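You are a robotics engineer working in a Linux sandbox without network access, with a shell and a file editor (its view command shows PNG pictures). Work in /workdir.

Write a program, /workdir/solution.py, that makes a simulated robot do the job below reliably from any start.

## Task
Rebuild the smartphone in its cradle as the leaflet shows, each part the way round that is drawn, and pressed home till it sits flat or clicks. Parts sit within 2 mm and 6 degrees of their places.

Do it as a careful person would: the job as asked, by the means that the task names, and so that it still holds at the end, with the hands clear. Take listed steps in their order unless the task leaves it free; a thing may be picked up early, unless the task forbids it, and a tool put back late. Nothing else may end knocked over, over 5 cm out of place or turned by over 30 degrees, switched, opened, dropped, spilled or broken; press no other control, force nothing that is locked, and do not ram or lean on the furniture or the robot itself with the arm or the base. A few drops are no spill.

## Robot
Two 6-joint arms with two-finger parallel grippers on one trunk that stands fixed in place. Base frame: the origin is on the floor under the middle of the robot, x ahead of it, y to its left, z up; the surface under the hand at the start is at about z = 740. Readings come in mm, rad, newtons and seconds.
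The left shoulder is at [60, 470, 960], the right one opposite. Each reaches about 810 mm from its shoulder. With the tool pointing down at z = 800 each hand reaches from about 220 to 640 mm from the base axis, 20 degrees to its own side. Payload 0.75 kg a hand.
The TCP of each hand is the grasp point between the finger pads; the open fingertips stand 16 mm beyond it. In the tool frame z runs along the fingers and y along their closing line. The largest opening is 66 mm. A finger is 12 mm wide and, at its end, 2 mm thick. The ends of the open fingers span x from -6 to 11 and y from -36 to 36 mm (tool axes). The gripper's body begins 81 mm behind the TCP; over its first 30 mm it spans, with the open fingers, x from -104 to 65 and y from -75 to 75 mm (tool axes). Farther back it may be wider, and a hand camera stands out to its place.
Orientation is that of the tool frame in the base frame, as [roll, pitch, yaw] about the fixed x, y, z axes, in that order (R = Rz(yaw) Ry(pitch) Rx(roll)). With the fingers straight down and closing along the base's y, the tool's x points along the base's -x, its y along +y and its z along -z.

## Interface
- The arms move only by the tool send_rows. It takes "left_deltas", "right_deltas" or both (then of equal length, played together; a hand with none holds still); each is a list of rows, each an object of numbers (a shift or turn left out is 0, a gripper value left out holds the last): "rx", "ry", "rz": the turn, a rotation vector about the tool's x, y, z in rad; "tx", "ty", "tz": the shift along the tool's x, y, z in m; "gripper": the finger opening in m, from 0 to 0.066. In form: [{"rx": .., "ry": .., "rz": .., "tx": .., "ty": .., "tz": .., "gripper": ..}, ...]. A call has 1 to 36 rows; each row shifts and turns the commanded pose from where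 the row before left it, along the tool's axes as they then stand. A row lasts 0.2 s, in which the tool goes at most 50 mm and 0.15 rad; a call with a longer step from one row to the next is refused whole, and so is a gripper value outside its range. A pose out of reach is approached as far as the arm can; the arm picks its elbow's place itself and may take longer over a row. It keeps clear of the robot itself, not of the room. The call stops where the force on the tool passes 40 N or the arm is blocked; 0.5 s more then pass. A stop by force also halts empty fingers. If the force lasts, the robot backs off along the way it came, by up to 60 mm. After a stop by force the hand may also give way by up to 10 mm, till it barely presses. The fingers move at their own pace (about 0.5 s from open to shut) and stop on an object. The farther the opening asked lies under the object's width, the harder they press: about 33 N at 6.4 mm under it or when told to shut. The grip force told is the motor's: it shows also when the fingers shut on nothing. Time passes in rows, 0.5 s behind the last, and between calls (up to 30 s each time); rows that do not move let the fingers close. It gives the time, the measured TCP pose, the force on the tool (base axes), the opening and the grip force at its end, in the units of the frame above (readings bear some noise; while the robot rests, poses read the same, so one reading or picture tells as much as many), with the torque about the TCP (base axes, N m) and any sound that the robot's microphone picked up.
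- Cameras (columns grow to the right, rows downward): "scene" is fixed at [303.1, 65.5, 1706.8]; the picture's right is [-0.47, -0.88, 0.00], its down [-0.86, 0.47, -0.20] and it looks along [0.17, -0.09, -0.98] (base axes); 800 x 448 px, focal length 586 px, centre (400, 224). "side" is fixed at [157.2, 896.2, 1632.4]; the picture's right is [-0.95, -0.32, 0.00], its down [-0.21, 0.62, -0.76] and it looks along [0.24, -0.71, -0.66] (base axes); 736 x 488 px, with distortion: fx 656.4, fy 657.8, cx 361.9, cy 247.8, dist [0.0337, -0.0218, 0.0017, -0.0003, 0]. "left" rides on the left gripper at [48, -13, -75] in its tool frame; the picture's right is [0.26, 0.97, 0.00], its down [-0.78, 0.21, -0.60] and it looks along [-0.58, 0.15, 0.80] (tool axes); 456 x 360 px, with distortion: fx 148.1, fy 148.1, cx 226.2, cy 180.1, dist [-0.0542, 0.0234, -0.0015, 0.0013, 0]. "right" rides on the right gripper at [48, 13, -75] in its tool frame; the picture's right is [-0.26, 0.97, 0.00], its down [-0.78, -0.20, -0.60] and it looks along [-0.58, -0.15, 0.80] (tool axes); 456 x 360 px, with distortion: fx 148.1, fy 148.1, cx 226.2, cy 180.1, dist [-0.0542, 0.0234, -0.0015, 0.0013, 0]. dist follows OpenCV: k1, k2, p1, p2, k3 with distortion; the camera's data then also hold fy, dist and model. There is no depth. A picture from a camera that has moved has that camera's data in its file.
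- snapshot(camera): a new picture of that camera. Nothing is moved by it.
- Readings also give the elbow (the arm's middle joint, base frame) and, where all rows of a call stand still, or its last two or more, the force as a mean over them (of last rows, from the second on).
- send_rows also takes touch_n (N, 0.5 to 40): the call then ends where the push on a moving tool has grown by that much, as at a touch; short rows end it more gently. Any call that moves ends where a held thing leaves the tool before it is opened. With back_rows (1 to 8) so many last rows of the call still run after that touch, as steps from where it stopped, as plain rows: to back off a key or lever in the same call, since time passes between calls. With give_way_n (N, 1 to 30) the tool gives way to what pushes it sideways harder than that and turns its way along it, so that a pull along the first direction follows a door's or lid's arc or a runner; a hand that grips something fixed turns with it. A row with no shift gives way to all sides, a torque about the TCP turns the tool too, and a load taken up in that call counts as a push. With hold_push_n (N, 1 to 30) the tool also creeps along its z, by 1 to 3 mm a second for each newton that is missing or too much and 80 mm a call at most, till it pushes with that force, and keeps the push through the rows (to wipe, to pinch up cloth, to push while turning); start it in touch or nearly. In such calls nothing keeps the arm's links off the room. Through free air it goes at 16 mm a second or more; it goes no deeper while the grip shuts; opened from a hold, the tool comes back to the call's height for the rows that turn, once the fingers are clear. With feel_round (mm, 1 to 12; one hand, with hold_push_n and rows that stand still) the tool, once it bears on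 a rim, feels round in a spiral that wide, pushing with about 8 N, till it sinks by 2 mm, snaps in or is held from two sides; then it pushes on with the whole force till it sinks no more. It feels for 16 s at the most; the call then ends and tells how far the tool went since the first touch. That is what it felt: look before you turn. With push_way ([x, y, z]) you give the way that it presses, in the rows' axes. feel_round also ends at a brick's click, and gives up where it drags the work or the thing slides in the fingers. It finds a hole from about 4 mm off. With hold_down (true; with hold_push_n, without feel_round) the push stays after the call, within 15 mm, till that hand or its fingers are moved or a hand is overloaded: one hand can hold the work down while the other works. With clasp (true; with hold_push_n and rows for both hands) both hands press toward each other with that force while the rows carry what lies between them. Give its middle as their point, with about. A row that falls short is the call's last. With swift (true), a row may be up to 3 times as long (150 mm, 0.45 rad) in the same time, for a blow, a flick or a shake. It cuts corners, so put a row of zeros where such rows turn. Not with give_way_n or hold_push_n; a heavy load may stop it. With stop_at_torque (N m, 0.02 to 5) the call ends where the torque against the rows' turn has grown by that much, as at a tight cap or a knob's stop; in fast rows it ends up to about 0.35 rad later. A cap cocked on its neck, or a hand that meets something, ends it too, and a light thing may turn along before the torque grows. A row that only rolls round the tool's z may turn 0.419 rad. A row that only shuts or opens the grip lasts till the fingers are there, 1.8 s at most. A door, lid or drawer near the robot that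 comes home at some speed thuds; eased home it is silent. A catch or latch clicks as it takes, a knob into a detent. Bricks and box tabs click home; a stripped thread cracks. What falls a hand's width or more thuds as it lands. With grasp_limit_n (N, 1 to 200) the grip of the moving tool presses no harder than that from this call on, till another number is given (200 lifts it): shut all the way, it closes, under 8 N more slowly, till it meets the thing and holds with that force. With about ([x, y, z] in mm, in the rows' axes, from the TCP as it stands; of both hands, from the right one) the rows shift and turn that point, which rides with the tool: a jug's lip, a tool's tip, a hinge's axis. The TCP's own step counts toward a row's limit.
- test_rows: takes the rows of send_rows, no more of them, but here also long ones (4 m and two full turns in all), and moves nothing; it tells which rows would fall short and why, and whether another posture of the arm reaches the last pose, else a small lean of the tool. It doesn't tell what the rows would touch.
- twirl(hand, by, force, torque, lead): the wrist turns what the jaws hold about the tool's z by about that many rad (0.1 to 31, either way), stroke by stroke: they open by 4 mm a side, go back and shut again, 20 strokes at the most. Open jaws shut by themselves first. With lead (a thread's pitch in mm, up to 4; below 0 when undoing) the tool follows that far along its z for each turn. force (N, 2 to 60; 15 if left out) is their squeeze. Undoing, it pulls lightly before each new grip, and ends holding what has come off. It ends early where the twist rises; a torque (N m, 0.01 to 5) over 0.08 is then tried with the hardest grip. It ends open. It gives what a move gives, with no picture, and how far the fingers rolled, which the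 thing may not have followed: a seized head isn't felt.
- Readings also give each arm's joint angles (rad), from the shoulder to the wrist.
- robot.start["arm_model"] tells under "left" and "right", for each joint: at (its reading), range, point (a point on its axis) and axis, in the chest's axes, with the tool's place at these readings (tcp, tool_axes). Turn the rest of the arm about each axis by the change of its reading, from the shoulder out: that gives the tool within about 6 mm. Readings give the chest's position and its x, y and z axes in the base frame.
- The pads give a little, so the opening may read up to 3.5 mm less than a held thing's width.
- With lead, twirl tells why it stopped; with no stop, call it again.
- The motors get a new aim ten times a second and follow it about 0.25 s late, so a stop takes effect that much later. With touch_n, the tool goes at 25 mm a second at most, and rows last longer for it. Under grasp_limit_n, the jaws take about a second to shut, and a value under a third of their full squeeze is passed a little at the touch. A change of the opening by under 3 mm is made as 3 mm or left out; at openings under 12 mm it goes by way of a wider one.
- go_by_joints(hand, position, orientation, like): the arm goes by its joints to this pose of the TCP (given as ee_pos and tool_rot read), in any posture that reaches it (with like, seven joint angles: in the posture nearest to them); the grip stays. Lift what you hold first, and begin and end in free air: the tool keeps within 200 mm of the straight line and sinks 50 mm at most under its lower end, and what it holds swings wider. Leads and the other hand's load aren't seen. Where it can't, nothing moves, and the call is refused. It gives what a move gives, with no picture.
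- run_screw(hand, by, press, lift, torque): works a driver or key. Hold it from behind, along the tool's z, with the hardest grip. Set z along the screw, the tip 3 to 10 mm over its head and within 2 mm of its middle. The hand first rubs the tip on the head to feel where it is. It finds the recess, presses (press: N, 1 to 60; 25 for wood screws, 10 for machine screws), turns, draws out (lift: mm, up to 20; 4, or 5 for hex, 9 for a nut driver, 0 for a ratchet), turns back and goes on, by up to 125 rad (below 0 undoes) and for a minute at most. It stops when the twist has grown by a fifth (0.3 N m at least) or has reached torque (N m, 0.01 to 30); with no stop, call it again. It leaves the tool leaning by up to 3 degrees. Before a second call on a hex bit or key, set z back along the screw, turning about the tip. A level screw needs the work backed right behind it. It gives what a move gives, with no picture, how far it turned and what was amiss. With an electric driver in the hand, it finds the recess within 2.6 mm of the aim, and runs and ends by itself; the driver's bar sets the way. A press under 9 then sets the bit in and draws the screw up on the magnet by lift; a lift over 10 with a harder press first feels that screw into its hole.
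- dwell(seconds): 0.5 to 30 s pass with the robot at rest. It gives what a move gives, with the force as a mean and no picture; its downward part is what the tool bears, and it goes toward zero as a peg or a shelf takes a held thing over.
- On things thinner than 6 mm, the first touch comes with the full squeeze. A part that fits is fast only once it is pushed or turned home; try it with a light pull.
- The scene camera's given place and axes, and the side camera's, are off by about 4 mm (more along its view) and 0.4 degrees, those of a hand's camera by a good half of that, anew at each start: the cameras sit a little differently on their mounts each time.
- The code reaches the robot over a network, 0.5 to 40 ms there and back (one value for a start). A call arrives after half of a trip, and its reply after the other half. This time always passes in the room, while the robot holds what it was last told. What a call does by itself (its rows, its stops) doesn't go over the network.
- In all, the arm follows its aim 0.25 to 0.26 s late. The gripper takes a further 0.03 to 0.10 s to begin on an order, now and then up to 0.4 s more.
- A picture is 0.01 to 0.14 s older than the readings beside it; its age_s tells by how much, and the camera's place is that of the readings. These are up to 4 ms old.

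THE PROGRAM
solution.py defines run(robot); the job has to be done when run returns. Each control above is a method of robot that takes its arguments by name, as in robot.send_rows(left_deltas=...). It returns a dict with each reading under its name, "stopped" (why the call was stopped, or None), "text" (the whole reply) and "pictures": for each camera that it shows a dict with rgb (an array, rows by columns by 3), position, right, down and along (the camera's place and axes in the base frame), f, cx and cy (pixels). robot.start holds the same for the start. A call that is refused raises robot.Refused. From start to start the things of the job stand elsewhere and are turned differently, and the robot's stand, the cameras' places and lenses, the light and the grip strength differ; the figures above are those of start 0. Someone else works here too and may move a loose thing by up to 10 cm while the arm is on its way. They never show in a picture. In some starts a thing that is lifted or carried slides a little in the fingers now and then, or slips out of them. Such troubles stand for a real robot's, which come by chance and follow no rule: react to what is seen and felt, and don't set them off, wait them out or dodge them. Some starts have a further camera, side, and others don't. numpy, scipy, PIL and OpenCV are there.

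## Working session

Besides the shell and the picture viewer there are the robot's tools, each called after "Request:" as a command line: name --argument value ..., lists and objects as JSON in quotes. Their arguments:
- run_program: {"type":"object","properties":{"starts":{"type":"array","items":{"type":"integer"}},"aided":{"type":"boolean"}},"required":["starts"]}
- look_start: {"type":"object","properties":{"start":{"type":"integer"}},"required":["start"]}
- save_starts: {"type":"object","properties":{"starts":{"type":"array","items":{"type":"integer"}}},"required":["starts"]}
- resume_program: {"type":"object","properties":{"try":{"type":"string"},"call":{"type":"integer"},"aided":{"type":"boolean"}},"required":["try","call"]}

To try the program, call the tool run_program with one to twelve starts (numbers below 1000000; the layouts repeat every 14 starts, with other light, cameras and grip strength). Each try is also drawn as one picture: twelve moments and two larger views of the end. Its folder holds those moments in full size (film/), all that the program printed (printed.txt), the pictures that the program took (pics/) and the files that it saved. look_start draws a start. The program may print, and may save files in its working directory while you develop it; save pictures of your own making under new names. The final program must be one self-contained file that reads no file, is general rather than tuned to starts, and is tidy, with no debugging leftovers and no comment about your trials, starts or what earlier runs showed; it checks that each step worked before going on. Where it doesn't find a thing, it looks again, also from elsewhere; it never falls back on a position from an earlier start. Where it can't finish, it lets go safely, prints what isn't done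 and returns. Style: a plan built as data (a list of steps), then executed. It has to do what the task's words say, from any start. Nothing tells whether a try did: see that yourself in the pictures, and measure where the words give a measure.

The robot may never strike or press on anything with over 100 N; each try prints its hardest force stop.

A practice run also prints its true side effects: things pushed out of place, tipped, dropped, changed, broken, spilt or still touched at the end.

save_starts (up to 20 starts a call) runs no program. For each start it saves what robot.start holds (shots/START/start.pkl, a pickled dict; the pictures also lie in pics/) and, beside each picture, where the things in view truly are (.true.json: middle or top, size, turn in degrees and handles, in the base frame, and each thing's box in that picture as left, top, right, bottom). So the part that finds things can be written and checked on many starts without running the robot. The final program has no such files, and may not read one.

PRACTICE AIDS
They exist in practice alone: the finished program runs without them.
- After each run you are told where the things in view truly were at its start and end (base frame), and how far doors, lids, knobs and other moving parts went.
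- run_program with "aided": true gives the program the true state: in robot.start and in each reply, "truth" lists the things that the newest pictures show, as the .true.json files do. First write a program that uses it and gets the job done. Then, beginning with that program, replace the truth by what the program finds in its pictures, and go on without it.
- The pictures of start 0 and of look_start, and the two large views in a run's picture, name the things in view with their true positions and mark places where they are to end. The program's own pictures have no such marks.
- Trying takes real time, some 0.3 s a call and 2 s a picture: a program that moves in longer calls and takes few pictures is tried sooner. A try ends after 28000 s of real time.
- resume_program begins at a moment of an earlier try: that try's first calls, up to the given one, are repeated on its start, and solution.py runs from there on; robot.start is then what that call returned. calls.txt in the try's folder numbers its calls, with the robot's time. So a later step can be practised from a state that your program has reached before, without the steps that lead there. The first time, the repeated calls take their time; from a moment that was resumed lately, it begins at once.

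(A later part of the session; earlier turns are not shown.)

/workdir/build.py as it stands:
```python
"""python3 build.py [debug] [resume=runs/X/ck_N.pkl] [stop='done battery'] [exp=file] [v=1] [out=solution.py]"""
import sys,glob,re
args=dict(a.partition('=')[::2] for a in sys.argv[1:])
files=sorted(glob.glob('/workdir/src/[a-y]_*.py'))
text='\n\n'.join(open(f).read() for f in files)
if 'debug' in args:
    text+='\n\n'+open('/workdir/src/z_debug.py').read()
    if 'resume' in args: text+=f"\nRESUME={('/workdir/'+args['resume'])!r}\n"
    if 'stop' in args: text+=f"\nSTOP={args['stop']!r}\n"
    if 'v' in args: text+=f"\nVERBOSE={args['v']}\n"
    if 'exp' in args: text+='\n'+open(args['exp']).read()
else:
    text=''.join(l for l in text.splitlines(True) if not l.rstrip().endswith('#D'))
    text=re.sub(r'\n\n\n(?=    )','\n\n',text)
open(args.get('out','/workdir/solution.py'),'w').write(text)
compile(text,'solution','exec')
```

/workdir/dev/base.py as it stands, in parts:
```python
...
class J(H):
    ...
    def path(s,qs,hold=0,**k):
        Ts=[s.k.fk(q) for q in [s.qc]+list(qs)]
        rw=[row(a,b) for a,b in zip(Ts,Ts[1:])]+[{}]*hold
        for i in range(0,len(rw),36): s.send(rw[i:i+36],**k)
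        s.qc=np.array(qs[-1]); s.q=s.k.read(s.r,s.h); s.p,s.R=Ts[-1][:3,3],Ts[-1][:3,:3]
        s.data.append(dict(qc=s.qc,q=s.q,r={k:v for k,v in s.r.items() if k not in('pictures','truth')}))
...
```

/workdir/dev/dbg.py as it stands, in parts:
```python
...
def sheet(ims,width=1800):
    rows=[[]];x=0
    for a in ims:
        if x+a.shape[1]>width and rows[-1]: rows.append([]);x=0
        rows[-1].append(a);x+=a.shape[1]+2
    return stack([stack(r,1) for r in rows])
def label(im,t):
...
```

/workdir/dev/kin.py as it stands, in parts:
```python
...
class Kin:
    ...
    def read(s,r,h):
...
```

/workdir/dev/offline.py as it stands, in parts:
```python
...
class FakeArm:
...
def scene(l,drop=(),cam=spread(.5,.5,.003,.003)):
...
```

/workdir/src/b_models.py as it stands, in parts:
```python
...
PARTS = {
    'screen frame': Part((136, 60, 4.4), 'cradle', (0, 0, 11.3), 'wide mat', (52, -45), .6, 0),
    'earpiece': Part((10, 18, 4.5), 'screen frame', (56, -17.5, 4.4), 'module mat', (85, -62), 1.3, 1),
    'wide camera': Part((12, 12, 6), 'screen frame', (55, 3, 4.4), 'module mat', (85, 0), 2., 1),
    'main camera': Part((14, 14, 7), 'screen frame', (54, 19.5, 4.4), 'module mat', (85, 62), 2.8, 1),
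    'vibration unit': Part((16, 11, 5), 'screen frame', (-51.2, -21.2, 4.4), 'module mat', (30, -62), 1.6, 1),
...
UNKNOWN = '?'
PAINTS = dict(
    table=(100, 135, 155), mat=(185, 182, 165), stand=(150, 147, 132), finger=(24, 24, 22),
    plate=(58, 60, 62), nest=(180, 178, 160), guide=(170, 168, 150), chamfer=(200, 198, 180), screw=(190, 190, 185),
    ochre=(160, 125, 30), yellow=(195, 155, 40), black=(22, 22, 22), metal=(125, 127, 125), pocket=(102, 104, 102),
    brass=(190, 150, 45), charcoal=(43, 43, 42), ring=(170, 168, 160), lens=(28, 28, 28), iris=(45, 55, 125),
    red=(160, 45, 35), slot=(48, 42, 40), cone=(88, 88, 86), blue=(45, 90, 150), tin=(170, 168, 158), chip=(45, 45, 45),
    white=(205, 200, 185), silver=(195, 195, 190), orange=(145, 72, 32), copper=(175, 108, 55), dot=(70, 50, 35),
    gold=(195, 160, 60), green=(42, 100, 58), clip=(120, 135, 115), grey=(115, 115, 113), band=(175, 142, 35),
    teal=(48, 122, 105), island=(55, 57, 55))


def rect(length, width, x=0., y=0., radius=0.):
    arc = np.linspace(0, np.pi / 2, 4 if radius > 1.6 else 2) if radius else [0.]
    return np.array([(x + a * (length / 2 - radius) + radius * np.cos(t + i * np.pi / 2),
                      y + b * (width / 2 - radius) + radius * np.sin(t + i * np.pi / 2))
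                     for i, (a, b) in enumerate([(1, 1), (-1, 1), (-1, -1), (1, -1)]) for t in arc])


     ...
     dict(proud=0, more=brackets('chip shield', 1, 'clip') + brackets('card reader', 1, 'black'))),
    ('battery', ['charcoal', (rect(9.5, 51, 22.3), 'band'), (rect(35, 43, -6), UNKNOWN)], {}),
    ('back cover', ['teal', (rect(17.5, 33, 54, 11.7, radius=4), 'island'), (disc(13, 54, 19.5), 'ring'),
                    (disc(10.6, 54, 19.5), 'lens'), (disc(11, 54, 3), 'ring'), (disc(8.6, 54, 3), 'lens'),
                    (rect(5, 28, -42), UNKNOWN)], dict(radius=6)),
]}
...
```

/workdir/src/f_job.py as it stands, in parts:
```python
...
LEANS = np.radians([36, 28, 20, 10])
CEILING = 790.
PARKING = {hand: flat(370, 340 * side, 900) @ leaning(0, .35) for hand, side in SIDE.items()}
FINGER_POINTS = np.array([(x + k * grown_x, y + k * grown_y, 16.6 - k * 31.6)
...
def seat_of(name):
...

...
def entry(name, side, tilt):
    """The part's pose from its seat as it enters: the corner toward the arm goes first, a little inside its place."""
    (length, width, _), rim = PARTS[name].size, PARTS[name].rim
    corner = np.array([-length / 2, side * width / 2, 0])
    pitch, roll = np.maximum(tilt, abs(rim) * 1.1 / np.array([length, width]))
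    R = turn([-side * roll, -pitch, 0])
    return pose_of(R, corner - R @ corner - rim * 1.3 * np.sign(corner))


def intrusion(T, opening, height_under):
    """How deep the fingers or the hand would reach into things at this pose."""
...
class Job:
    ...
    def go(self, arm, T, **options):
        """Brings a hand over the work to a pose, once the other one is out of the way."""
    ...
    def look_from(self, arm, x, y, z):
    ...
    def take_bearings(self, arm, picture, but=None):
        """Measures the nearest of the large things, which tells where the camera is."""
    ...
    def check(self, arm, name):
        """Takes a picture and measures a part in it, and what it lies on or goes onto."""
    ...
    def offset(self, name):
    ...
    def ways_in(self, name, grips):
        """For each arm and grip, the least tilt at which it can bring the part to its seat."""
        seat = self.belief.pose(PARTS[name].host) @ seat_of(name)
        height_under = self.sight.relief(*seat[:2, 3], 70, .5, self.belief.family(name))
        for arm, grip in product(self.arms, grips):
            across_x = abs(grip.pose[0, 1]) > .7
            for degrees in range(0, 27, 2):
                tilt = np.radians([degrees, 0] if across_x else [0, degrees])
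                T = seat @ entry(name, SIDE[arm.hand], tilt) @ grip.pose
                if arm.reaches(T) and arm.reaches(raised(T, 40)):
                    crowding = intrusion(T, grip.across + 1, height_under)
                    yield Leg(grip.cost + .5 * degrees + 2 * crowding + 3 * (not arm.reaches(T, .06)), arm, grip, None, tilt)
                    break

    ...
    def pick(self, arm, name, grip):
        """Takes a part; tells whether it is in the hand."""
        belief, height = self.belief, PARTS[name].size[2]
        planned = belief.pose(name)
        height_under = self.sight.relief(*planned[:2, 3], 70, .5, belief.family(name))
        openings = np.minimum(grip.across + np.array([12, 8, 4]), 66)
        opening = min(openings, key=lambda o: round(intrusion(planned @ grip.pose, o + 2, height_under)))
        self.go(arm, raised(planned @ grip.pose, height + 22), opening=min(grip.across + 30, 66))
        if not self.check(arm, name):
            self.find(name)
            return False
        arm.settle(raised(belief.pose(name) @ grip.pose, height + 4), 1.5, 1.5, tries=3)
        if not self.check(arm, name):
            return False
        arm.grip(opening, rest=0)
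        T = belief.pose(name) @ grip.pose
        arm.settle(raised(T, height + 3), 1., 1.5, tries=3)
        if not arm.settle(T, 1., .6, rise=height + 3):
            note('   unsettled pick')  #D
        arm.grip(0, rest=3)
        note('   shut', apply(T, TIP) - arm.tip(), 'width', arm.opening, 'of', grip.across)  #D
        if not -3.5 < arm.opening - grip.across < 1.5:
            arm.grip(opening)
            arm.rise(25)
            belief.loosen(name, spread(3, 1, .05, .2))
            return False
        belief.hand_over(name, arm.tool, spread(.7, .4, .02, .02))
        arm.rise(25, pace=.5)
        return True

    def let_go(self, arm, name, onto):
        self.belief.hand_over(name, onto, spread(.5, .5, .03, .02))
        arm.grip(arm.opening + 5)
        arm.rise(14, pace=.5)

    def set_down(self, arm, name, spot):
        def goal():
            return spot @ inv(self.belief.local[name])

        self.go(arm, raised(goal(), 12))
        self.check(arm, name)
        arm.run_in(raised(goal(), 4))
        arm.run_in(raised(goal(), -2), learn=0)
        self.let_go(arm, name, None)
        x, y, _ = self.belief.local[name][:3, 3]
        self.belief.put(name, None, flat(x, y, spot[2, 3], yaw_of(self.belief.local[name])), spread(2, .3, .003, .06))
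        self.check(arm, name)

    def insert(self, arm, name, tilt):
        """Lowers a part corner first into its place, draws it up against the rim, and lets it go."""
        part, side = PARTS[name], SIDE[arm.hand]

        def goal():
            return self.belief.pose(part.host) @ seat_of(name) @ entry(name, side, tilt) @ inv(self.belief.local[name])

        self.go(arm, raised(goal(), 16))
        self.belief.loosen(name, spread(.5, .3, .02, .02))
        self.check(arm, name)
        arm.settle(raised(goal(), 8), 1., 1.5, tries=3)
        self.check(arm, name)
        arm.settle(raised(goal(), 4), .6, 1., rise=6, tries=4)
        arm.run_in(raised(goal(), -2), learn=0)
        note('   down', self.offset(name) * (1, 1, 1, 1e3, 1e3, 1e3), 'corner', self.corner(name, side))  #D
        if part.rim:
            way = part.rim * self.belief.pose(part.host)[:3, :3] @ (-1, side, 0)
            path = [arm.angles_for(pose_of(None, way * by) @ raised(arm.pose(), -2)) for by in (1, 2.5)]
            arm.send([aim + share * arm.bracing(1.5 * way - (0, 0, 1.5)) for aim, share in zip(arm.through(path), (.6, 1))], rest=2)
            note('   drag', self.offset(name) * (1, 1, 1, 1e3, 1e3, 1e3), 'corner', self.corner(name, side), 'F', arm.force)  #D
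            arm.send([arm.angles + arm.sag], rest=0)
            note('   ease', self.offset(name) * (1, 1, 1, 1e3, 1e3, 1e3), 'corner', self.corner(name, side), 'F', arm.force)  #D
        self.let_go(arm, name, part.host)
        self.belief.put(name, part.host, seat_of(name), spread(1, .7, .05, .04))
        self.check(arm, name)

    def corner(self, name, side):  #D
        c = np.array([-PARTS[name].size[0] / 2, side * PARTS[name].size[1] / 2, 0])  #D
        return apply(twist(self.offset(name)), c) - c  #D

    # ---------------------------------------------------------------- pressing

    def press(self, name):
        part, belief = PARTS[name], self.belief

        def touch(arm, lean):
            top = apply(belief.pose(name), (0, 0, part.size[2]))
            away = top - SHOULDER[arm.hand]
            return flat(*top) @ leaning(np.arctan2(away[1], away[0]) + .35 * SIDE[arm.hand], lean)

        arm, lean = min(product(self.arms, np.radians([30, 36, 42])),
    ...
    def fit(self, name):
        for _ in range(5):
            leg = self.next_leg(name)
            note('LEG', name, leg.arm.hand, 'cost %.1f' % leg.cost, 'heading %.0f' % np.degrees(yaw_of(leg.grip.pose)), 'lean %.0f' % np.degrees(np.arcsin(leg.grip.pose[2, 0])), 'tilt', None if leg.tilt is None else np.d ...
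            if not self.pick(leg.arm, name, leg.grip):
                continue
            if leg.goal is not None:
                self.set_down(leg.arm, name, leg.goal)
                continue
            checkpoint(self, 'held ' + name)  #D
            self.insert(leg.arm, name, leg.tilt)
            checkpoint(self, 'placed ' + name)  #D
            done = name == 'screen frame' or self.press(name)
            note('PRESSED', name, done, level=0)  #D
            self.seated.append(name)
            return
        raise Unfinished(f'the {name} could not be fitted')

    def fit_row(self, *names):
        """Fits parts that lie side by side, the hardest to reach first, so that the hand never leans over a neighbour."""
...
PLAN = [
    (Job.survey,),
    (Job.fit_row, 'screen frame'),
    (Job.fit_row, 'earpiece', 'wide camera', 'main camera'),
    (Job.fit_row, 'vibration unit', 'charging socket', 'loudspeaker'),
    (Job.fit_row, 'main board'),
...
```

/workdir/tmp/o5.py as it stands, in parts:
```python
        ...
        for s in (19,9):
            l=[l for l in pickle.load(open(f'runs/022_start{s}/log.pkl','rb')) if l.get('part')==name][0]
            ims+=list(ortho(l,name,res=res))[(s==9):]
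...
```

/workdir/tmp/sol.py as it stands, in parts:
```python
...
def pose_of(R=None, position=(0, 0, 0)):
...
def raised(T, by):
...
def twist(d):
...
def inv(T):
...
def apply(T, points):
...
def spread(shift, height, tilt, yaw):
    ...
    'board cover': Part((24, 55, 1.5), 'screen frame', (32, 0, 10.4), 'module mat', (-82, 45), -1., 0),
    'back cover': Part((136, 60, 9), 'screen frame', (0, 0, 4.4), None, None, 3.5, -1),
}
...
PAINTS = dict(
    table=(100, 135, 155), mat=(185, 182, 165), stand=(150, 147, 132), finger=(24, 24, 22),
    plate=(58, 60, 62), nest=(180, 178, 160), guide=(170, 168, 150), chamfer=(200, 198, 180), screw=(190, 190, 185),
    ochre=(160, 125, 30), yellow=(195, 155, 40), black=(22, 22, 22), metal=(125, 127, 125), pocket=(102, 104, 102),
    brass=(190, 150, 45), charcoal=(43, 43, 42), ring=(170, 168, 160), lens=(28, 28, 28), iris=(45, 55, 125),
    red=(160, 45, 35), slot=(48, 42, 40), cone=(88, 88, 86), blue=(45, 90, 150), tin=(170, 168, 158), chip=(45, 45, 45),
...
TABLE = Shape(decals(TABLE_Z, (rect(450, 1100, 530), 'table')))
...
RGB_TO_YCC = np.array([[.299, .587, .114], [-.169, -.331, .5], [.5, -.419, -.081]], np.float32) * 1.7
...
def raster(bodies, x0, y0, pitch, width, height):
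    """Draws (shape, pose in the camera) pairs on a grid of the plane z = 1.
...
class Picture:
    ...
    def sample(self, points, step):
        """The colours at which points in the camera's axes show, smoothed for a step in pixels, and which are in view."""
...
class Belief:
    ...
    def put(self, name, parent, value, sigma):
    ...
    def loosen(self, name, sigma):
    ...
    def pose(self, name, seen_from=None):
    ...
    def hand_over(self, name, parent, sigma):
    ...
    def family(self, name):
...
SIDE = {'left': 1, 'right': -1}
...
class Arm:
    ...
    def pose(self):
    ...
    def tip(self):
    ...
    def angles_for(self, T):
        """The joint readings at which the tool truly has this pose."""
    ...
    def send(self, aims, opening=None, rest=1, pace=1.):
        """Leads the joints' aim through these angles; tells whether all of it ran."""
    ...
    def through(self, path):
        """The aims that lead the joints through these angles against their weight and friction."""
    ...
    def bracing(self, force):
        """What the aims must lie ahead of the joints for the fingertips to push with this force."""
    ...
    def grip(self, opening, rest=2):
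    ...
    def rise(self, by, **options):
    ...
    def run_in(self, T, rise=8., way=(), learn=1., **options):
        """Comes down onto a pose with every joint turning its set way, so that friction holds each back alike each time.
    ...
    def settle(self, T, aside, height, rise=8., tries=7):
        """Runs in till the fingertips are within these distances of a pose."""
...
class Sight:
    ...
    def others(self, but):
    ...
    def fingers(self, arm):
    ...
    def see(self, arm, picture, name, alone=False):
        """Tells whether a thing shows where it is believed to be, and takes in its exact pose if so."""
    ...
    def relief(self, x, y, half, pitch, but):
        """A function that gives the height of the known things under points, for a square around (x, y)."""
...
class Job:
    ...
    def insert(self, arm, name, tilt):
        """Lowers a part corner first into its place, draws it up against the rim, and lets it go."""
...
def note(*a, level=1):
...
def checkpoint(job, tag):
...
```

View /workdir/tmp/a.png

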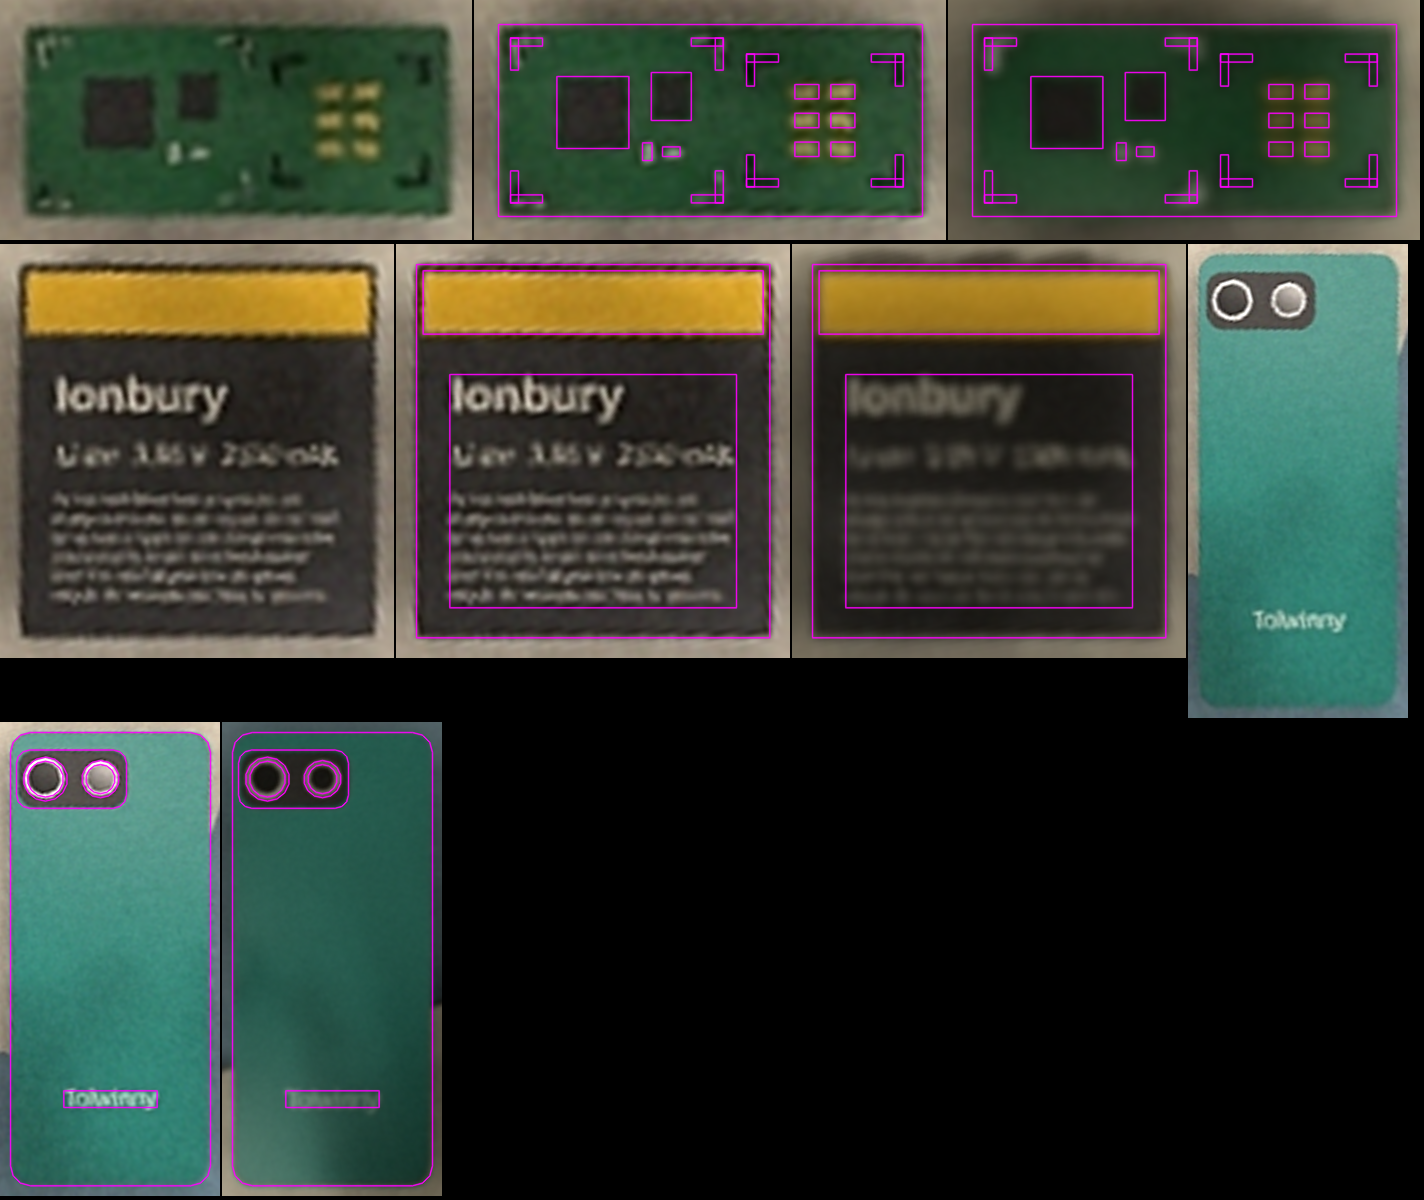

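```bash
cd /workdir && python3 -c "
import json
for t in json.load(open('shots/14/pics/000_scene.true.json'))['things']: print(t['name'],t['size'],end='; ')
"; cat > tmp/o6.py <<'E'
import sys; sys.path.insert(0,'dev')
from offline import *
import collections
sol.VERBOSE=0
data=collections.defaultdict(list)
B=np.linalg.inv(RGB_TO_YCC)
for s in (19,3,9,12):
  for l in pickle.load(open(f'runs/022_start{s}/log.pkl','rb')):
    if 'part' not in l or (s==3 and l['part']=='back cover'): continue
    l=dict(l,poses=l['after'])
    sight,arm,pic=scene(l)
    bodies=sight.bodies(sight.others([]),arm.camera)+[(TABLE,sight.belief.pose(None,arm.camera)),sight.fingers(arm)]
    pitch=1/148/2
    face,near,drawn=raster(bodies,-1.2,-1.0,pitch,700,600)
    paints=sorted({p for p,_ in drawn}); lab=np.array([paints.index(p) for p,_ in drawn])[face].astype(np.uint8)
    x,y=np.meshgrid(-1.2+pitch*np.arange(700),-1+pitch*np.arange(600))
    c,ins=pic.sample(np.c_[x.ravel(),y.ravel(),np.ones(x.size)]*100,1); rgb=(c@B.T).reshape(600,700,3); ins=ins.reshape(600,700)
    k=np.ones((5,5),np.uint8); pure=(cv2.erode(lab,k)==cv2.dilate(lab,k))&ins&(near>1/260)
    if 'mat' not in paints: continue
    m=(pure&(lab==paints.index('mat'))).astype(np.float32)
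    w=cv2.GaussianBlur(m,(0,0),40); ref=cv2.GaussianBlur(rgb.astype(np.float32)*m[...,None],(0,0),40)/(w[...,None]+1e-6)
    for i,p in enumerate(paints):
        sel=pure&(lab==i)&(w>.08)
        if sel.sum()>6: data[p].append(np.median(rgb[sel]/ref[sel],0)*PAINTS['mat'])
for p in sorted(data):
    d=np.array(data[p])
    if p!='?' and len(d)>3 and ('|' not in p or len(d)>10): print(f'{p:11s} n={len(d):3d}',np.median(d,0).round(),'sd',d.std(0).round()[1],'nominal',PAINTS[p.partition('|')[0]])
E
python3 tmp/o6.py
```

```text
screen frame [60.0, 136.0, 7.0]; earpiece [18.0, 10.0, 5.0]; loudspeaker [22.0, 18.0, 5.0]; vibration unit [11.0, 16.0, 5.0]; main board [53.0, 24.0, 4.0]; flat battery pack [53.0, 56.0, 5.0]; main camera [14.0, 14.0, 7.0]; wide camera [12.0, 12.0, 6.0]; charging socket block [14.0, 18.0, 5.0]; chip shield [24.0, 18.0, 3.0]; card reader [17.0, 14.0, 3.0]; board cover [55.0, 24.0, 2.0]; speaker cover [55.0, 18.0, 2.0]; back cover [60.0, 136.0, 9.0]; module mat [190.0, 230.0, 13.0]; wide plug [17.0, 9.0, 39.0]; band        n= 13 [221. 181.  49.] sd 21.0 nominal (175, 142, 35)
blue        n= 29 [ 63.  95. 151.] sd 10.0 nominal (45, 90, 150)
brass       n= 29 [190. 157.  75.] sd 13.0 nominal (190, 150, 45)
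brass|2     n= 20 [161. 130.  60.] sd 5.0 nominal (190, 150, 45)
brass|3     n= 16 [149. 119.  47.] sd 5.0 nominal (190, 150, 45)
charcoal    n= 53 [62. 62. 60.] sd 13.0 nominal (43, 43, 42)
charcoal|2  n= 23 [39. 38. 35.] sd 10.0 nominal (43, 43, 42)
charcoal|3  n= 20 [37. 36. 32.] sd 16.0 nominal (43, 43, 42)
chip        n= 38 [48. 55. 64.] sd 14.0 nominal (45, 45, 45)
cone        n= 24 [90. 93. 91.] sd 6.0 nominal (88, 88, 86)
copper      n= 32 [178. 115.  64.] sd 48.0 nominal (175, 108, 55)
finger      n= 55 [44. 43. 40.] sd 7.0 nominal (24, 24, 22)
gold        n= 32 [224. 198.  91.] sd 39.0 nominal (195, 160, 60)
green       n= 14 [ 61. 109.  75.] sd 21.0 nominal (42, 100, 58)
grey        n= 36 [133. 136. 133.] sd 21.0 nominal (115, 115, 113)
iris        n= 25 [ 56.  69. 117.] sd 6.0 nominal (45, 55, 125)
lens        n= 27 [37. 37. 37.] sd 15.0 nominal (28, 28, 28)
mat         n= 55 [189. 186. 168.] sd 1.0 nominal (185, 182, 165)
metal       n= 15 [161. 162. 155.] sd 22.0 nominal (125, 127, 125)
orange      n= 22 [158.  87.  43.] sd 27.0 nominal (145, 72, 32)
plate       n=  7 [ 97. 122. 132.] sd 23.0 nominal (58, 60, 62)
pocket      n= 15 [124. 127. 124.] sd 16.0 nominal (102, 104, 102)
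red         n= 24 [176.  76.  59.] sd 8.0 nominal (160, 45, 35)
ring        n= 24 [176. 176. 170.] sd 39.0 nominal (170, 168, 160)
silver      n= 24 [206. 205. 195.] sd 26.0 nominal (195, 195, 190)
silver|1    n= 11 [132. 130. 118.] sd 8.0 nominal (195, 195, 190)
slot        n= 24 [61. 49. 46.] sd 9.0 nominal (48, 42, 40)
stand|0     n= 13 [49. 47. 41.] sd 5.0 nominal (150, 147, 132)
stand|1     n= 11 [76. 73. 64.] sd 7.0 nominal (150, 147, 132)
stand|2     n= 14 [98. 96. 85.] sd 8.0 nominal (150, 147, 132)
stand|3     n= 12 [83. 80. 68.] sd 7.0 nominal (150, 147, 132)
table       n= 55 [107. 134. 145.] sd 6.0 nominal (100, 135, 155)
teal        n=  9 [ 58. 145. 134.] sd 11.0 nominal (48, 122, 105)
tin         n= 21 [191. 192. 184.] sd 39.0 nominal (170, 168, 158)
white       n= 32 [225. 221. 200.] sd 11.0 nominal (205, 200, 185)
yellow      n=  5 [214. 173.  62.] sd 51.0 nominal (195, 155, 40)
```

```bash
cd /workdir && python3 - <<'E'
s=open('src/b_models.py').read()
a=s.index("PAINTS = dict("); b=s.index("def rect(")
s=s[:a]+'''PAINTS = dict(
    table=(106, 134, 147), mat=(185, 182, 165), stand=(120, 117, 103), finger=(34, 33, 31), plate=(62, 64, 66),
    nest=(180, 178, 160), guide=(170, 168, 150), chamfer=(200, 198, 180), screw=(190, 190, 185), ochre=(170, 134, 35),
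    yellow=(205, 165, 52), black=(30, 30, 30), metal=(142, 144, 140), pocket=(114, 116, 114), brass=(188, 153, 65),
    charcoal=(56, 56, 54), ring=(176, 176, 170), lens=(35, 35, 35), iris=(54, 66, 118), red=(172, 68, 53),
    slot=(58, 48, 45), cone=(90, 92, 90), blue=(60, 93, 150), tin=(188, 188, 180), chip=(48, 50, 54),
    white=(220, 216, 198), silver=(203, 202, 194), orange=(155, 83, 40), copper=(178, 113, 62), dot=(80, 58, 40),
    gold=(215, 188, 82), green=(55, 107, 70), clip=(120, 135, 115), grey=(128, 130, 128), band=(205, 168, 45),
    teal=(55, 138, 126), island=(62, 64, 62))


'''+s[b:]
s=s.replace("(rect(35, 43, -6), UNKNOWN)","(rect(36, 45, -6), UNKNOWN)").replace("(rect(5, 28, -42), UNKNOWN)","(rect(7, 30, -42), UNKNOWN)")
open('src/b_models.py','w').write(s)
E
cat > tmp/o7.py <<'E'
import sys; sys.path.insert(0,'dev'); sys.path.insert(0,'tmp')
from offline import *
import dbg
def plan_view(l,x0,x1,y0,y1,z,res=.1,host='screen frame'):
    T=l['poses'][host]
    xs=np.arange(x1,x0,-res); ys=np.arange(y1,y0,-res); Y,X=np.meshgrid(ys,xs)
    c,_=Picture(l['pic']).sample(apply(T,np.c_[X.ravel(),Y.ravel(),np.full(X.size,z)]),1)
    im=np.ascontiguousarray(np.clip(1.3*c@np.linalg.inv(RGB_TO_YCC).T,0,255).reshape(*X.shape,3)[...,::-1].astype(np.uint8))
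    for n,p in PARTS.items():
        if p.host==host and p.rim>0:
            r=rect(*p.size[:2],*p.seat[:2])
            for q in r: cv2.circle(im,(int((ys[0]-q[1])/res),int((xs[0]-q[0])/res)),1,(255,0,255),-1)
    return im
if __name__=='__main__':
    L=pickle.load(open(f'runs/{sys.argv[1]}/log.pkl','rb'))
    cv2.imwrite('tmp/a.png',dbg.sheet([dbg.label(plan_view(L[i],*eval(sys.argv[3])),i) for i in eval(sys.argv[2])],1500))
E
python3 tmp/o7.py 020_start14 "[6,7,8,9,16,17,18,19]" "(40,72,-34,34,8.9,.15)"
```

```text
(no output)
```

View /workdir/tmp/a.png

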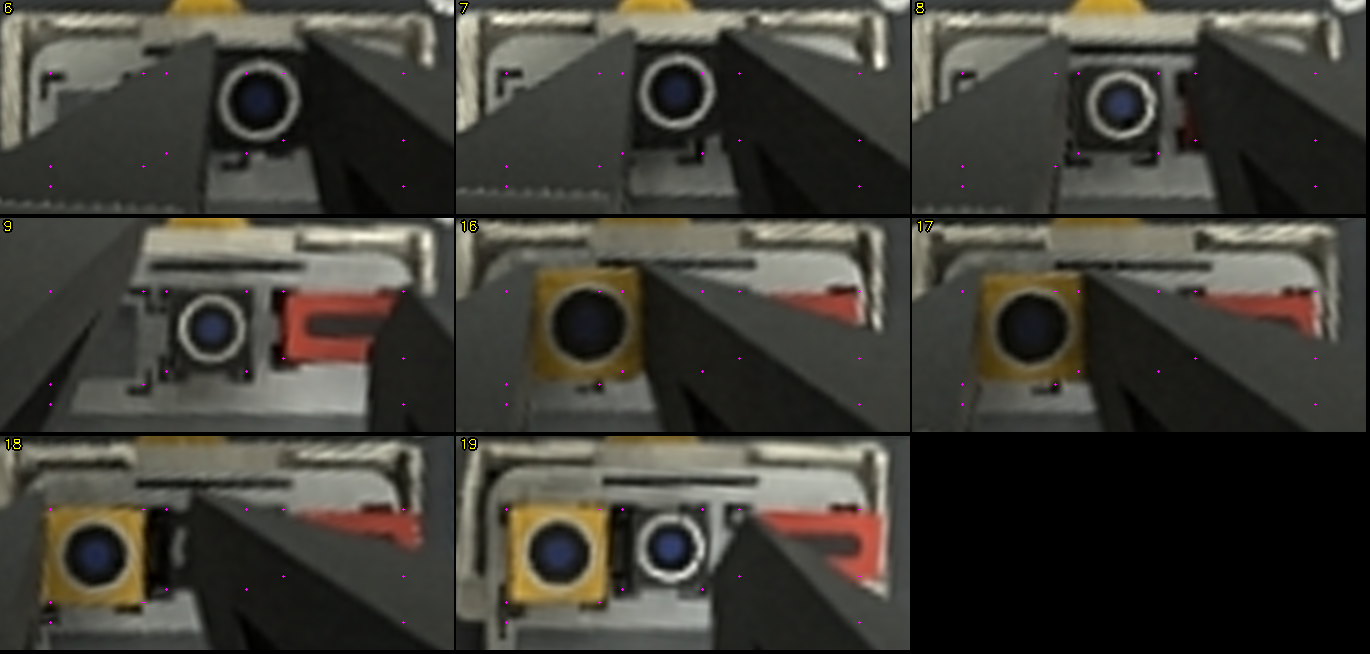

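```bash
cd /workdir && cat > tmp/e3.py <<'E'
def told(job, *names):
    job.robot.snapshot(camera='left')
    return '; '.join(f"{t['name'][:5]} {t['centre']} y{t['yaw']} t{t['tilt']} {t['foot_top_z']}" for t in job.robot.truth if t['name'].startswith(names))
def experiment(job):
    arm = job.arms[0]
    call = arm.call
    def spy(rows, **k):
        r = call(rows, **k)
        note(len(rows), arm.force, told(job, 'earp', 'main c', 'screen'), level=0)
        return r
    arm.call = spy
    job.insert(arm, 'main camera', np.zeros(2))
E
python3 build.py debug v=1 exp=tmp/e3.py resume=runs/020_start14/ck_162.pkl
```

```text
(no output)
```

Request:
resume_program --try "020_start14" --call 162 --aided true

```text
start 14: the program ran to its end; ended at 266 s after 29 calls; force stops 0; side effects: none; picture: runs/023_start14/film.png
truly, at the start (base frame, mm): screen frame middle [553.0, 212.0, 756.0], turned -92.0 degrees; earpiece middle [559.0, -226.0, 755.0], turned -86.0 degrees; loudspeaker middle [496.0, -106.0, 756.0], turned -86.0 degrees; vibration unit middle [504.0, -230.0, 756.0], turned -86.0 degrees; main board middle [416.0, 217.0, 755.0], turned -92.0 degrees; flat battery pack middle [420.0, 307.0, 756.0], turned -92.0 degrees; main camera middle [551.0, -102.0, 756.0], turned -86.0 degrees; wide camera middle [555.0, -164.0, 756.0], turned -86.0 degrees; charging socket block middle [500.0, -168.0, 756.0], turned -86.0 degrees; chip shield middle [443.0, -137.0, 754.0], turned -86.0 degrees; card reader middle [447.0, -207.0, 754.0], turned -86.0 degrees; board cover middle [385.0, -131.0, 754.0], turned -86.0 degrees; speaker cover middle [391.0, -220.0, 754.0], turned -86.0 degrees; back cover middle [399.0, 62.0, 744.0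], turned 5.0 degrees; module mat middle [470.0, -170.0, 746.0], turned -86.0 degrees; wide plug middle [355.0, -458.0, 744.0], turned -90.0 degrees
truly, at the end (base frame, mm): screen frame middle [540.0, 45.0, 761.0], turned -90.0 degrees; earpiece middle [596.0, 28.0, 764.0], turned -90.0 degrees; loudspeaker middle [496.0, -106.0, 756.0], turned -86.0 degrees; vibration unit middle [504.0, -230.0, 756.0], turned -86.0 degrees; main board middle [416.0, 217.0, 755.0], turned -92.0 degrees; flat battery pack middle [420.0, 307.0, 756.0], turned -92.0 degrees; main camera middle [594.0, 66.0, 767.0], turned -90.0 degrees; wide camera middle [595.0, 49.0, 765.0], turned -89.0 degrees; charging socket block middle [500.0, -168.0, 756.0], turned -86.0 degrees; chip shield middle [443.0, -137.0, 754.0], turned -86.0 degrees; card reader middle [447.0, -207.0, 754.0], turned -86.0 degrees; board cover middle [385.0, -131.0, 754.0], turned -86.0 degrees; speaker cover middle [391.0, -220.0, 754.0], turned -86.0 degrees; back cover middle [399.0, 62.0, 744.0], turned 5.0 degrees; leaflet middle [777.0, 58.0, 873.0], turned -91.0 degrees; wide parts mat middle [503.0, 259.0, 746.0], turned -92.0 degrees
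 [595.0, 28.0, 764.0] y-90.0 t0 [762.0, 767.0]; main  [593.0, 64.0, 775.0] y-90.0 t7 [771.0, 780.0]
5 [-10.4  10.    3.1] scree [540.0, 45.0, 761.0] y-90.0 t0 [758.0, 765.0]; earpi [595.0, 28.0, 764.0] y-90.0 t0 [762.0, 767.0]; main  [595.0, 65.0, 776.0] y-90.0 t7 [771.0, 781.0]
5 [-8.6  9.1  2. ] scree [540.0, 45.0, 761.0] y-90.0 t0 [758.0, 765.0]; earpi [595.0, 28.0, 764.0] y-90.0 t0 [762.0, 767.0]; main  [594.0, 63.0, 776.0] y-91.0 t7 [772.0, 781.0]
   OFFSET main camera [  1.13  -2.12   9.74 -76.68 -80.27  -1.75]
5 [-8.5  8.2  1.5] scree [540.0, 45.0, 761.0] y-90.0 t0 [758.0, 765.0]; earpi [595.0, 28.0, 764.0] y-90.0 t0 [762.0, 767.0]; main  [594.0, 63.0, 773.0] y-90.0 t7 [768.0, 777.0]
5 [-10.8   9.9   2.5] scree [540.0, 45.0, 761.0] y-90.0 t0 [758.0, 765.0]; earpi [595.0, 28.0, 764.0] y-90.0 t0 [762.0, 767.0]; main  [595.0, 66.0, 771.0] y-91.0 t7 [766.0, 776.0]
5 [-10.1  10.3   2.4] scree [540.0, 45.0, 761.0] y-90.0 t0 [758.0, 765.0]; earpi [595.0, 28.0, 764.0] y-90.0 t0 [762.0, 767.0]; main  [595.0, 64.0, 772.0] y-90.0 t7 [767.0, 777.0]
5 [-10.2   9.6   1.8] scree [540.0, 45.0, 761.0] y-90.0 t0 [758.0, 765.0]; earpi [595.0, 28.0, 764.0] y-90.0 t0 [762.0, 767.0]; main  [594.0, 65.0, 772.0] y-90.0 t7 [767.0, 776.0]
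5 [-10.6   9.3   3.7] scree [540.0, 45.0, 761.0] y-90.0 t0 [758.0, 765.0]; earpi [596.0, 28.0, 764.0] y-90.0 t0 [762.0, 767.0]; main  [596.0, 63.0, 767.0] y-90.0 t7 [763.0, 772.0]
   down [  3.1   -2.14   0.66 -78.46 -82.04   1.93] corner [ 3.14 -2.2  -0.46]
4 [ 13.1 -11.5  -1.2] scree [540.0, 46.0, 761.0] y-90.0 t0 [758.0, 765.0]; earpi [595.0, 28.0, 764.0] y-90.0 t0 [762.0, 767.0]; main  [593.0, 65.0, 767.0] y-90.0 t7 [762.0, 772.0]
   drag [ -0.42   0.45   0.29 -77.22 -81.34  -1.38] corner [-0.37  0.41 -0.82] F [ 13.1 -11.5  -1.2]
1 [-3.6  4.2  0.3] scree [540.0, 46.0, 761.0] y-90.0 t0 [758.0, 765.0]; earpi [595.0, 28.0, 764.0] y-90.0 t0 [762.0, 767.0]; main  [593.0, 66.0, 768.0] y-90.0 t7 [763.0, 772.0]
   ease [ -0.19   0.37   0.71 -76.34 -83.35  -0.98] corner [-0.14  0.33 -0.4 ] F [-3.6  4.2  0.3]
3 [-3.   2.8 -0.2] scree [540.0, 45.0, 761.0] y-90.0 t0 [758.0, 765.0]; earpi [596.0, 28.0, 764.0] y-90.0 t0 [762.0, 767.0]; main  [594.0, 66.0, 767.0] y-90.0 t0 [763.0, 770.0]
4 [ 6.4 -5.8 -3.6] scree [540.0, 45.0, 761.0] y-90.0 t0 [758.0, 765.0]; earpi [596.0, 28.0, 764.0] y-90.0 t0 [762.0, 767.0]; main  [594.0, 66.0, 767.0] y-90.0 t0 [763.0, 770.0]
   OFFSET main camera [ 0.11  0.22 -0.19  4.19  7.36  8.25]
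END calls 191 pictures 3 cpu 1
```

```bash
cd /workdir && python3 - <<'E'
s=open('src/f_job.py').read()
a=s.index("    def let_go(self"); b=s.index("    def set_down(self")
s=s[:a]+'''    def let_go(self, arm, name, onto):
        """Opens as far as there is room, and rises clear of the part."""
        self.belief.hand_over(name, onto, spread(.5, .5, .03, .02))
        height_under = self.sight.relief(*arm.tip()[:2], 50, .5, self.belief.family(name))
        room = min((10, 7, 5, 3.5), key=lambda by: round(intrusion(raised(arm.pose(), .7), arm.opening + by + 1.5, height_under)))
        note('   room', room)  #D
        arm.load = 0
        arm.grip(arm.opening + room)
        arm.rise(14, pace=.5)

'''+s[b:]
a=s.index("    def insert(self"); b=s.index("    def corner(self")
s=s[:a]+'''    def insert(self, arm, name, tilt):
        """Lowers a part corner first into its place, draws it up against the rim, and lets it go."""
        part, side, belief = PARTS[name], SIDE[arm.hand], self.belief
        corner = np.array([-part.size[0] / 2, side * part.size[1] / 2, 0])

        def goal():
            return belief.pose(part.host) @ seat_of(name) @ entry(name, side, tilt) @ inv(belief.local[name])

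        def stray():
            return apply(twist(self.offset(name)), corner) - corner

        self.go(arm, raised(goal(), 16))
        belief.loosen(name, spread(.5, .3, .02, .02))
        self.check(arm, name)
        arm.settle(raised(goal(), 8), 1., 1.5, tries=3)
        self.check(arm, name)
        for _ in range(6):
            arm.run_in(raised(goal(), 4), rise=6, learn=.5)
            arm.run_in(raised(goal(), -1.5), learn=0)
            miss = np.abs(stray() - (apply(entry(name, side, tilt), corner) - corner))
            note('   down', self.offset(name) * (1, 1, 1, 1e3, 1e3, 1e3), 'corner', stray())  #D
            if miss[:2].max() < (INSET - .4 if part.rim else .5):
                break
        if part.rim:
            toward = part.rim * np.sign(corner)
            axes, start, shift = belief.pose(part.host)[:3, :3], raised(arm.pose(), -1.5), (toward - stray()) * (1, 1, 0)
            path = [arm.angles_for(pose_of(None, axes @ shift * share) @ start) for share in (.3, .7, 1)]
            push = arm.bracing(axes @ toward - (0, 0, 1.5))
            arm.send([aim + share * push for aim, share in zip(arm.through(path), (.5, .8, 1))], rest=2)
            note('   drag', self.offset(name) * (1, 1, 1, 1e3, 1e3, 1e3), 'corner', stray(), 'F', arm.force)  #D
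            arm.send([arm.angles + arm.sag], rest=0)
            note('   ease', self.offset(name) * (1, 1, 1, 1e3, 1e3, 1e3), 'corner', stray(), 'F', arm.force)  #D
        self.let_go(arm, name, part.host)
        belief.put(name, part.host, seat_of(name), spread(1.2, .8, .06, .04))
        self.check(arm, name)

    def inspect(self, arm, names):
        """Measures parts in the phone from two sides."""
        x, y, _ = np.mean([self.belief.pose(name)[:3, 3] for name in names], 0)
        for dx, dy in ((-75, -10), (-15, 80)):
            picture = self.look_from(arm, x + dx, y + dy * SIDE[arm.hand], 792)
            self.take_bearings(arm, picture)
            self.sight.see(arm, picture, 'screen frame')
            for name in names:
                self.sight.see(arm, picture, name)
                note('   INSPECT', name, self.offset(name) * (1, 1, 1, 1e3, 1e3, 1e3), np.sqrt(np.diag(self.belief.cov)[self.belief.slot[name]]) * (1, 1, 1, 1e3, 1e3, 1e3))  #D

'''+s[s.index("    # ---------------------------------------------------------------- pressing"):]
s=s.replace("rim * 1.3 * np.sign(corner)","rim * INSET * np.sign(corner)").replace("CEILING = 790.\n","CEILING, INSET = 790., 1.6\n")
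s=s.replace("crowding = intrusion(T, grip.across + 1, height_under)","crowding = intrusion(T, grip.across + 2, height_under)")
s=s.replace("""            checkpoint(self, 'placed ' + name)  #D
""","""            self.inspect(leg.arm, [name])
            checkpoint(self, 'placed ' + name)  #D
""")
s=s.replace("""        belief.hand_over(name, arm.tool, spread(.7, .4, .02, .02))
""","""        belief.hand_over(name, arm.tool, spread(.7, .4, .02, .02))
        arm.load = arm.opening
""")
open('src/f_job.py','w').write(s)
E
cat > tmp/e1.py <<'E'
def experiment(job):
    job.seated.append('earpiece')
    job.inspect(job.arms[0], ['earpiece', 'wide camera', 'main camera'])
    for n in ('charging socket', 'vibration unit', 'loudspeaker'): job.fit_row(n)
    for action, *names in PLAN[1:]:
        action(job, *names)
E
python3 build.py debug resume=runs/020_start14/ck_187.pkl v=0 exp=tmp/e1.py
```

```text
(no output)
```

Request:
resume_program --try "020_start14" --call 187 --aided true

```text
start 14: the program ran to its end; ended at 1018 s after 482 calls; force stops 0; side effects: none; picture: runs/024_start14/film.png
truly, at the start (base frame, mm): screen frame middle [553.0, 212.0, 756.0], turned -92.0 degrees; earpiece middle [559.0, -226.0, 755.0], turned -86.0 degrees; loudspeaker middle [496.0, -106.0, 756.0], turned -86.0 degrees; vibration unit middle [504.0, -230.0, 756.0], turned -86.0 degrees; main board middle [416.0, 217.0, 755.0], turned -92.0 degrees; flat battery pack middle [420.0, 307.0, 756.0], turned -92.0 degrees; main camera middle [551.0, -102.0, 756.0], turned -86.0 degrees; wide camera middle [555.0, -164.0, 756.0], turned -86.0 degrees; charging socket block middle [500.0, -168.0, 756.0], turned -86.0 degrees; chip shield middle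 [443.0, -137.0, 754.0], turned -86.0 degrees; card reader middle [447.0, -207.0, 754.0], turned -86.0 degrees; board cover middle [385.0, -131.0, 754.0], turned -86.0 degrees; speaker cover middle [391.0, -220.0, 754.0], turned -86.0 degrees; back cover middle [399.0, 62.0, 744.0], turned 5.0 degrees; module mat middle [470.0, -170.0, 746.0], turned -86.0 degrees; wide plug middle [355.0, -458.0, 744.0], turned -90.0 degrees
truly, at the end (base frame, mm): screen frame middle [540.0, 45.0, 761.0], turned -90.0 degrees; earpiece middle [596.0, 22.0, 766.0], turned -105.0 degrees; loudspeaker middle [489.0, 60.0, 765.0], turned -90.0 degrees; vibration unit middle [488.0, 23.0, 765.0], turned -90.0 degrees; main board middle [572.0, 45.0, 764.0], turned -90.0 degrees; flat battery pack middle [529.0, 45.0, 765.0], turned -90.0 degrees; wide camera middle [595.0, 48.0, 765.0], turned -89.0 degrees; charging socket block middle [488.0, 39.0, 765.0], turned -89.0 degrees; chip shield middle [572.0, 56.0, 766.0], turned -92.0 degrees; card reader middle [572.0, 31.0, 766.0], turned -89.0 degrees; board cover middle [572.0, 45.0, 768.0], turned -80.0 degrees; speaker cover middle [389.0, -189.0, 747.0], turned 174.0 degrees; back cover middle [540.0, 47.0, 770.0], turned -89.0 degrees; wide plug middle [355.0, -458.0, 744.0], turned -90.0 degrees; wide parts mat middle [503.0, 259.0, 746.0], turned -92.0 degrees; charging lead middle [266.0, -511.0, 742.0]
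 yaw -90.0 tilt 0 [762.0, 767.0]
LEG loudspeaker right cost 3.5 heading 90 lean 36 tilt [0. 0.] None
CK 301 placed loudspeaker t=461 truth [488.0, 60.0, 765.0] yaw -90.0 tilt 0 [762.0, 767.0]
PRESSED loudspeaker False
CK 312 done loudspeaker t=476 truth [488.0, 61.0, 765.0] yaw -90.0 tilt 0 [762.0, 767.0]
LEG main board left cost 0.5 heading 0 lean 36 tilt [0. 0.] None
CK 340 placed main board t=516 truth [571.0, 46.0, 764.0] yaw -90.0 tilt 0 [762.0, 766.0]
PRESSED main board False
CK 350 done main board t=528 truth [571.0, 45.0, 764.0] yaw -90.0 tilt 0 [762.0, 766.0]
LEG card reader right cost 0.0 heading 0 lean 28 tilt None [400.   -40.   740.01   0.  ]
LEG card reader left cost 3.5 heading 0 lean 36 tilt [0. 0.] None
CK 401 placed card reader t=602 truth [571.0, 32.0, 767.0] yaw -88.0 tilt 0 [766.0, 769.0]
PRESSED card reader True
CK 408 done card reader t=611 truth [572.0, 31.0, 766.0] yaw -89.0 tilt 0 [764.0, 767.0]
LEG chip shield right cost 0.0 heading 0 lean 28 tilt None [400.   -40.   740.01   0.  ]
LEG chip shield left cost 0.0 heading 0 lean 28 tilt [0. 0.] None
CK 458 placed chip shield t=683 truth [571.0, 56.0, 767.0] yaw -90.0 tilt 0 [766.0, 769.0]
PRESSED chip shield True
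CK 468 done chip shield t=696 truth [571.0, 56.0, 766.0] yaw -92.0 tilt 0 [764.0, 767.0]
LEG battery left cost 0.0 heading 0 lean 28 tilt [0. 0.] None
CK 497 placed battery t=737 truth [528.0, 46.0, 765.0] yaw -90.0 tilt 0 [762.0, 767.0]
PRESSED battery False
CK 508 done battery t=751 truth [529.0, 45.0, 765.0] yaw -90.0 tilt 0 [762.0, 767.0]
LEG board cover left cost 6.5 heading -90 lean 36 tilt [6. 0.] None
CK 546 placed board cover t=816 truth [573.0, 43.0, 770.0] yaw -90.0 tilt 0 [769.0, 770.0]
PRESSED board cover True
CK 554 done board cover t=827 truth [572.0, 45.0, 768.0] yaw -80.0 tilt 0 [768.0, 769.0]
LEG speaker cover right cost 2.5 heading 90 lean 36 tilt [0. 0.] None
CK 589 placed speaker cover t=891 truth [389.0, -189.0, 747.0] yaw 174.0 tilt 0 [746.0, 747.0]
PRESSED speaker cover False
CK 602 done speaker cover t=908 truth [389.0, -189.0, 747.0] yaw 174.0 tilt 0 [746.0, 747.0]
LEG back cover right cost 0.0 heading 0 lean 28 tilt None [380.     0.   740.01   0.  ]
LEG back cover left cost 0.0 heading 0 lean 28 tilt [0. 0.] None
CK 656 placed back cover t=999 truth [540.0, 46.0, 770.0] yaw -90.0 tilt 6 [762.0, 778.0]
PRESSED back cover False
CK 668 done back cover t=1014 truth [540.0, 47.0, 770.0] yaw -89.0 tilt 6 [762.0, 778.0]
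END calls 669 pictures 94 cpu 44
```

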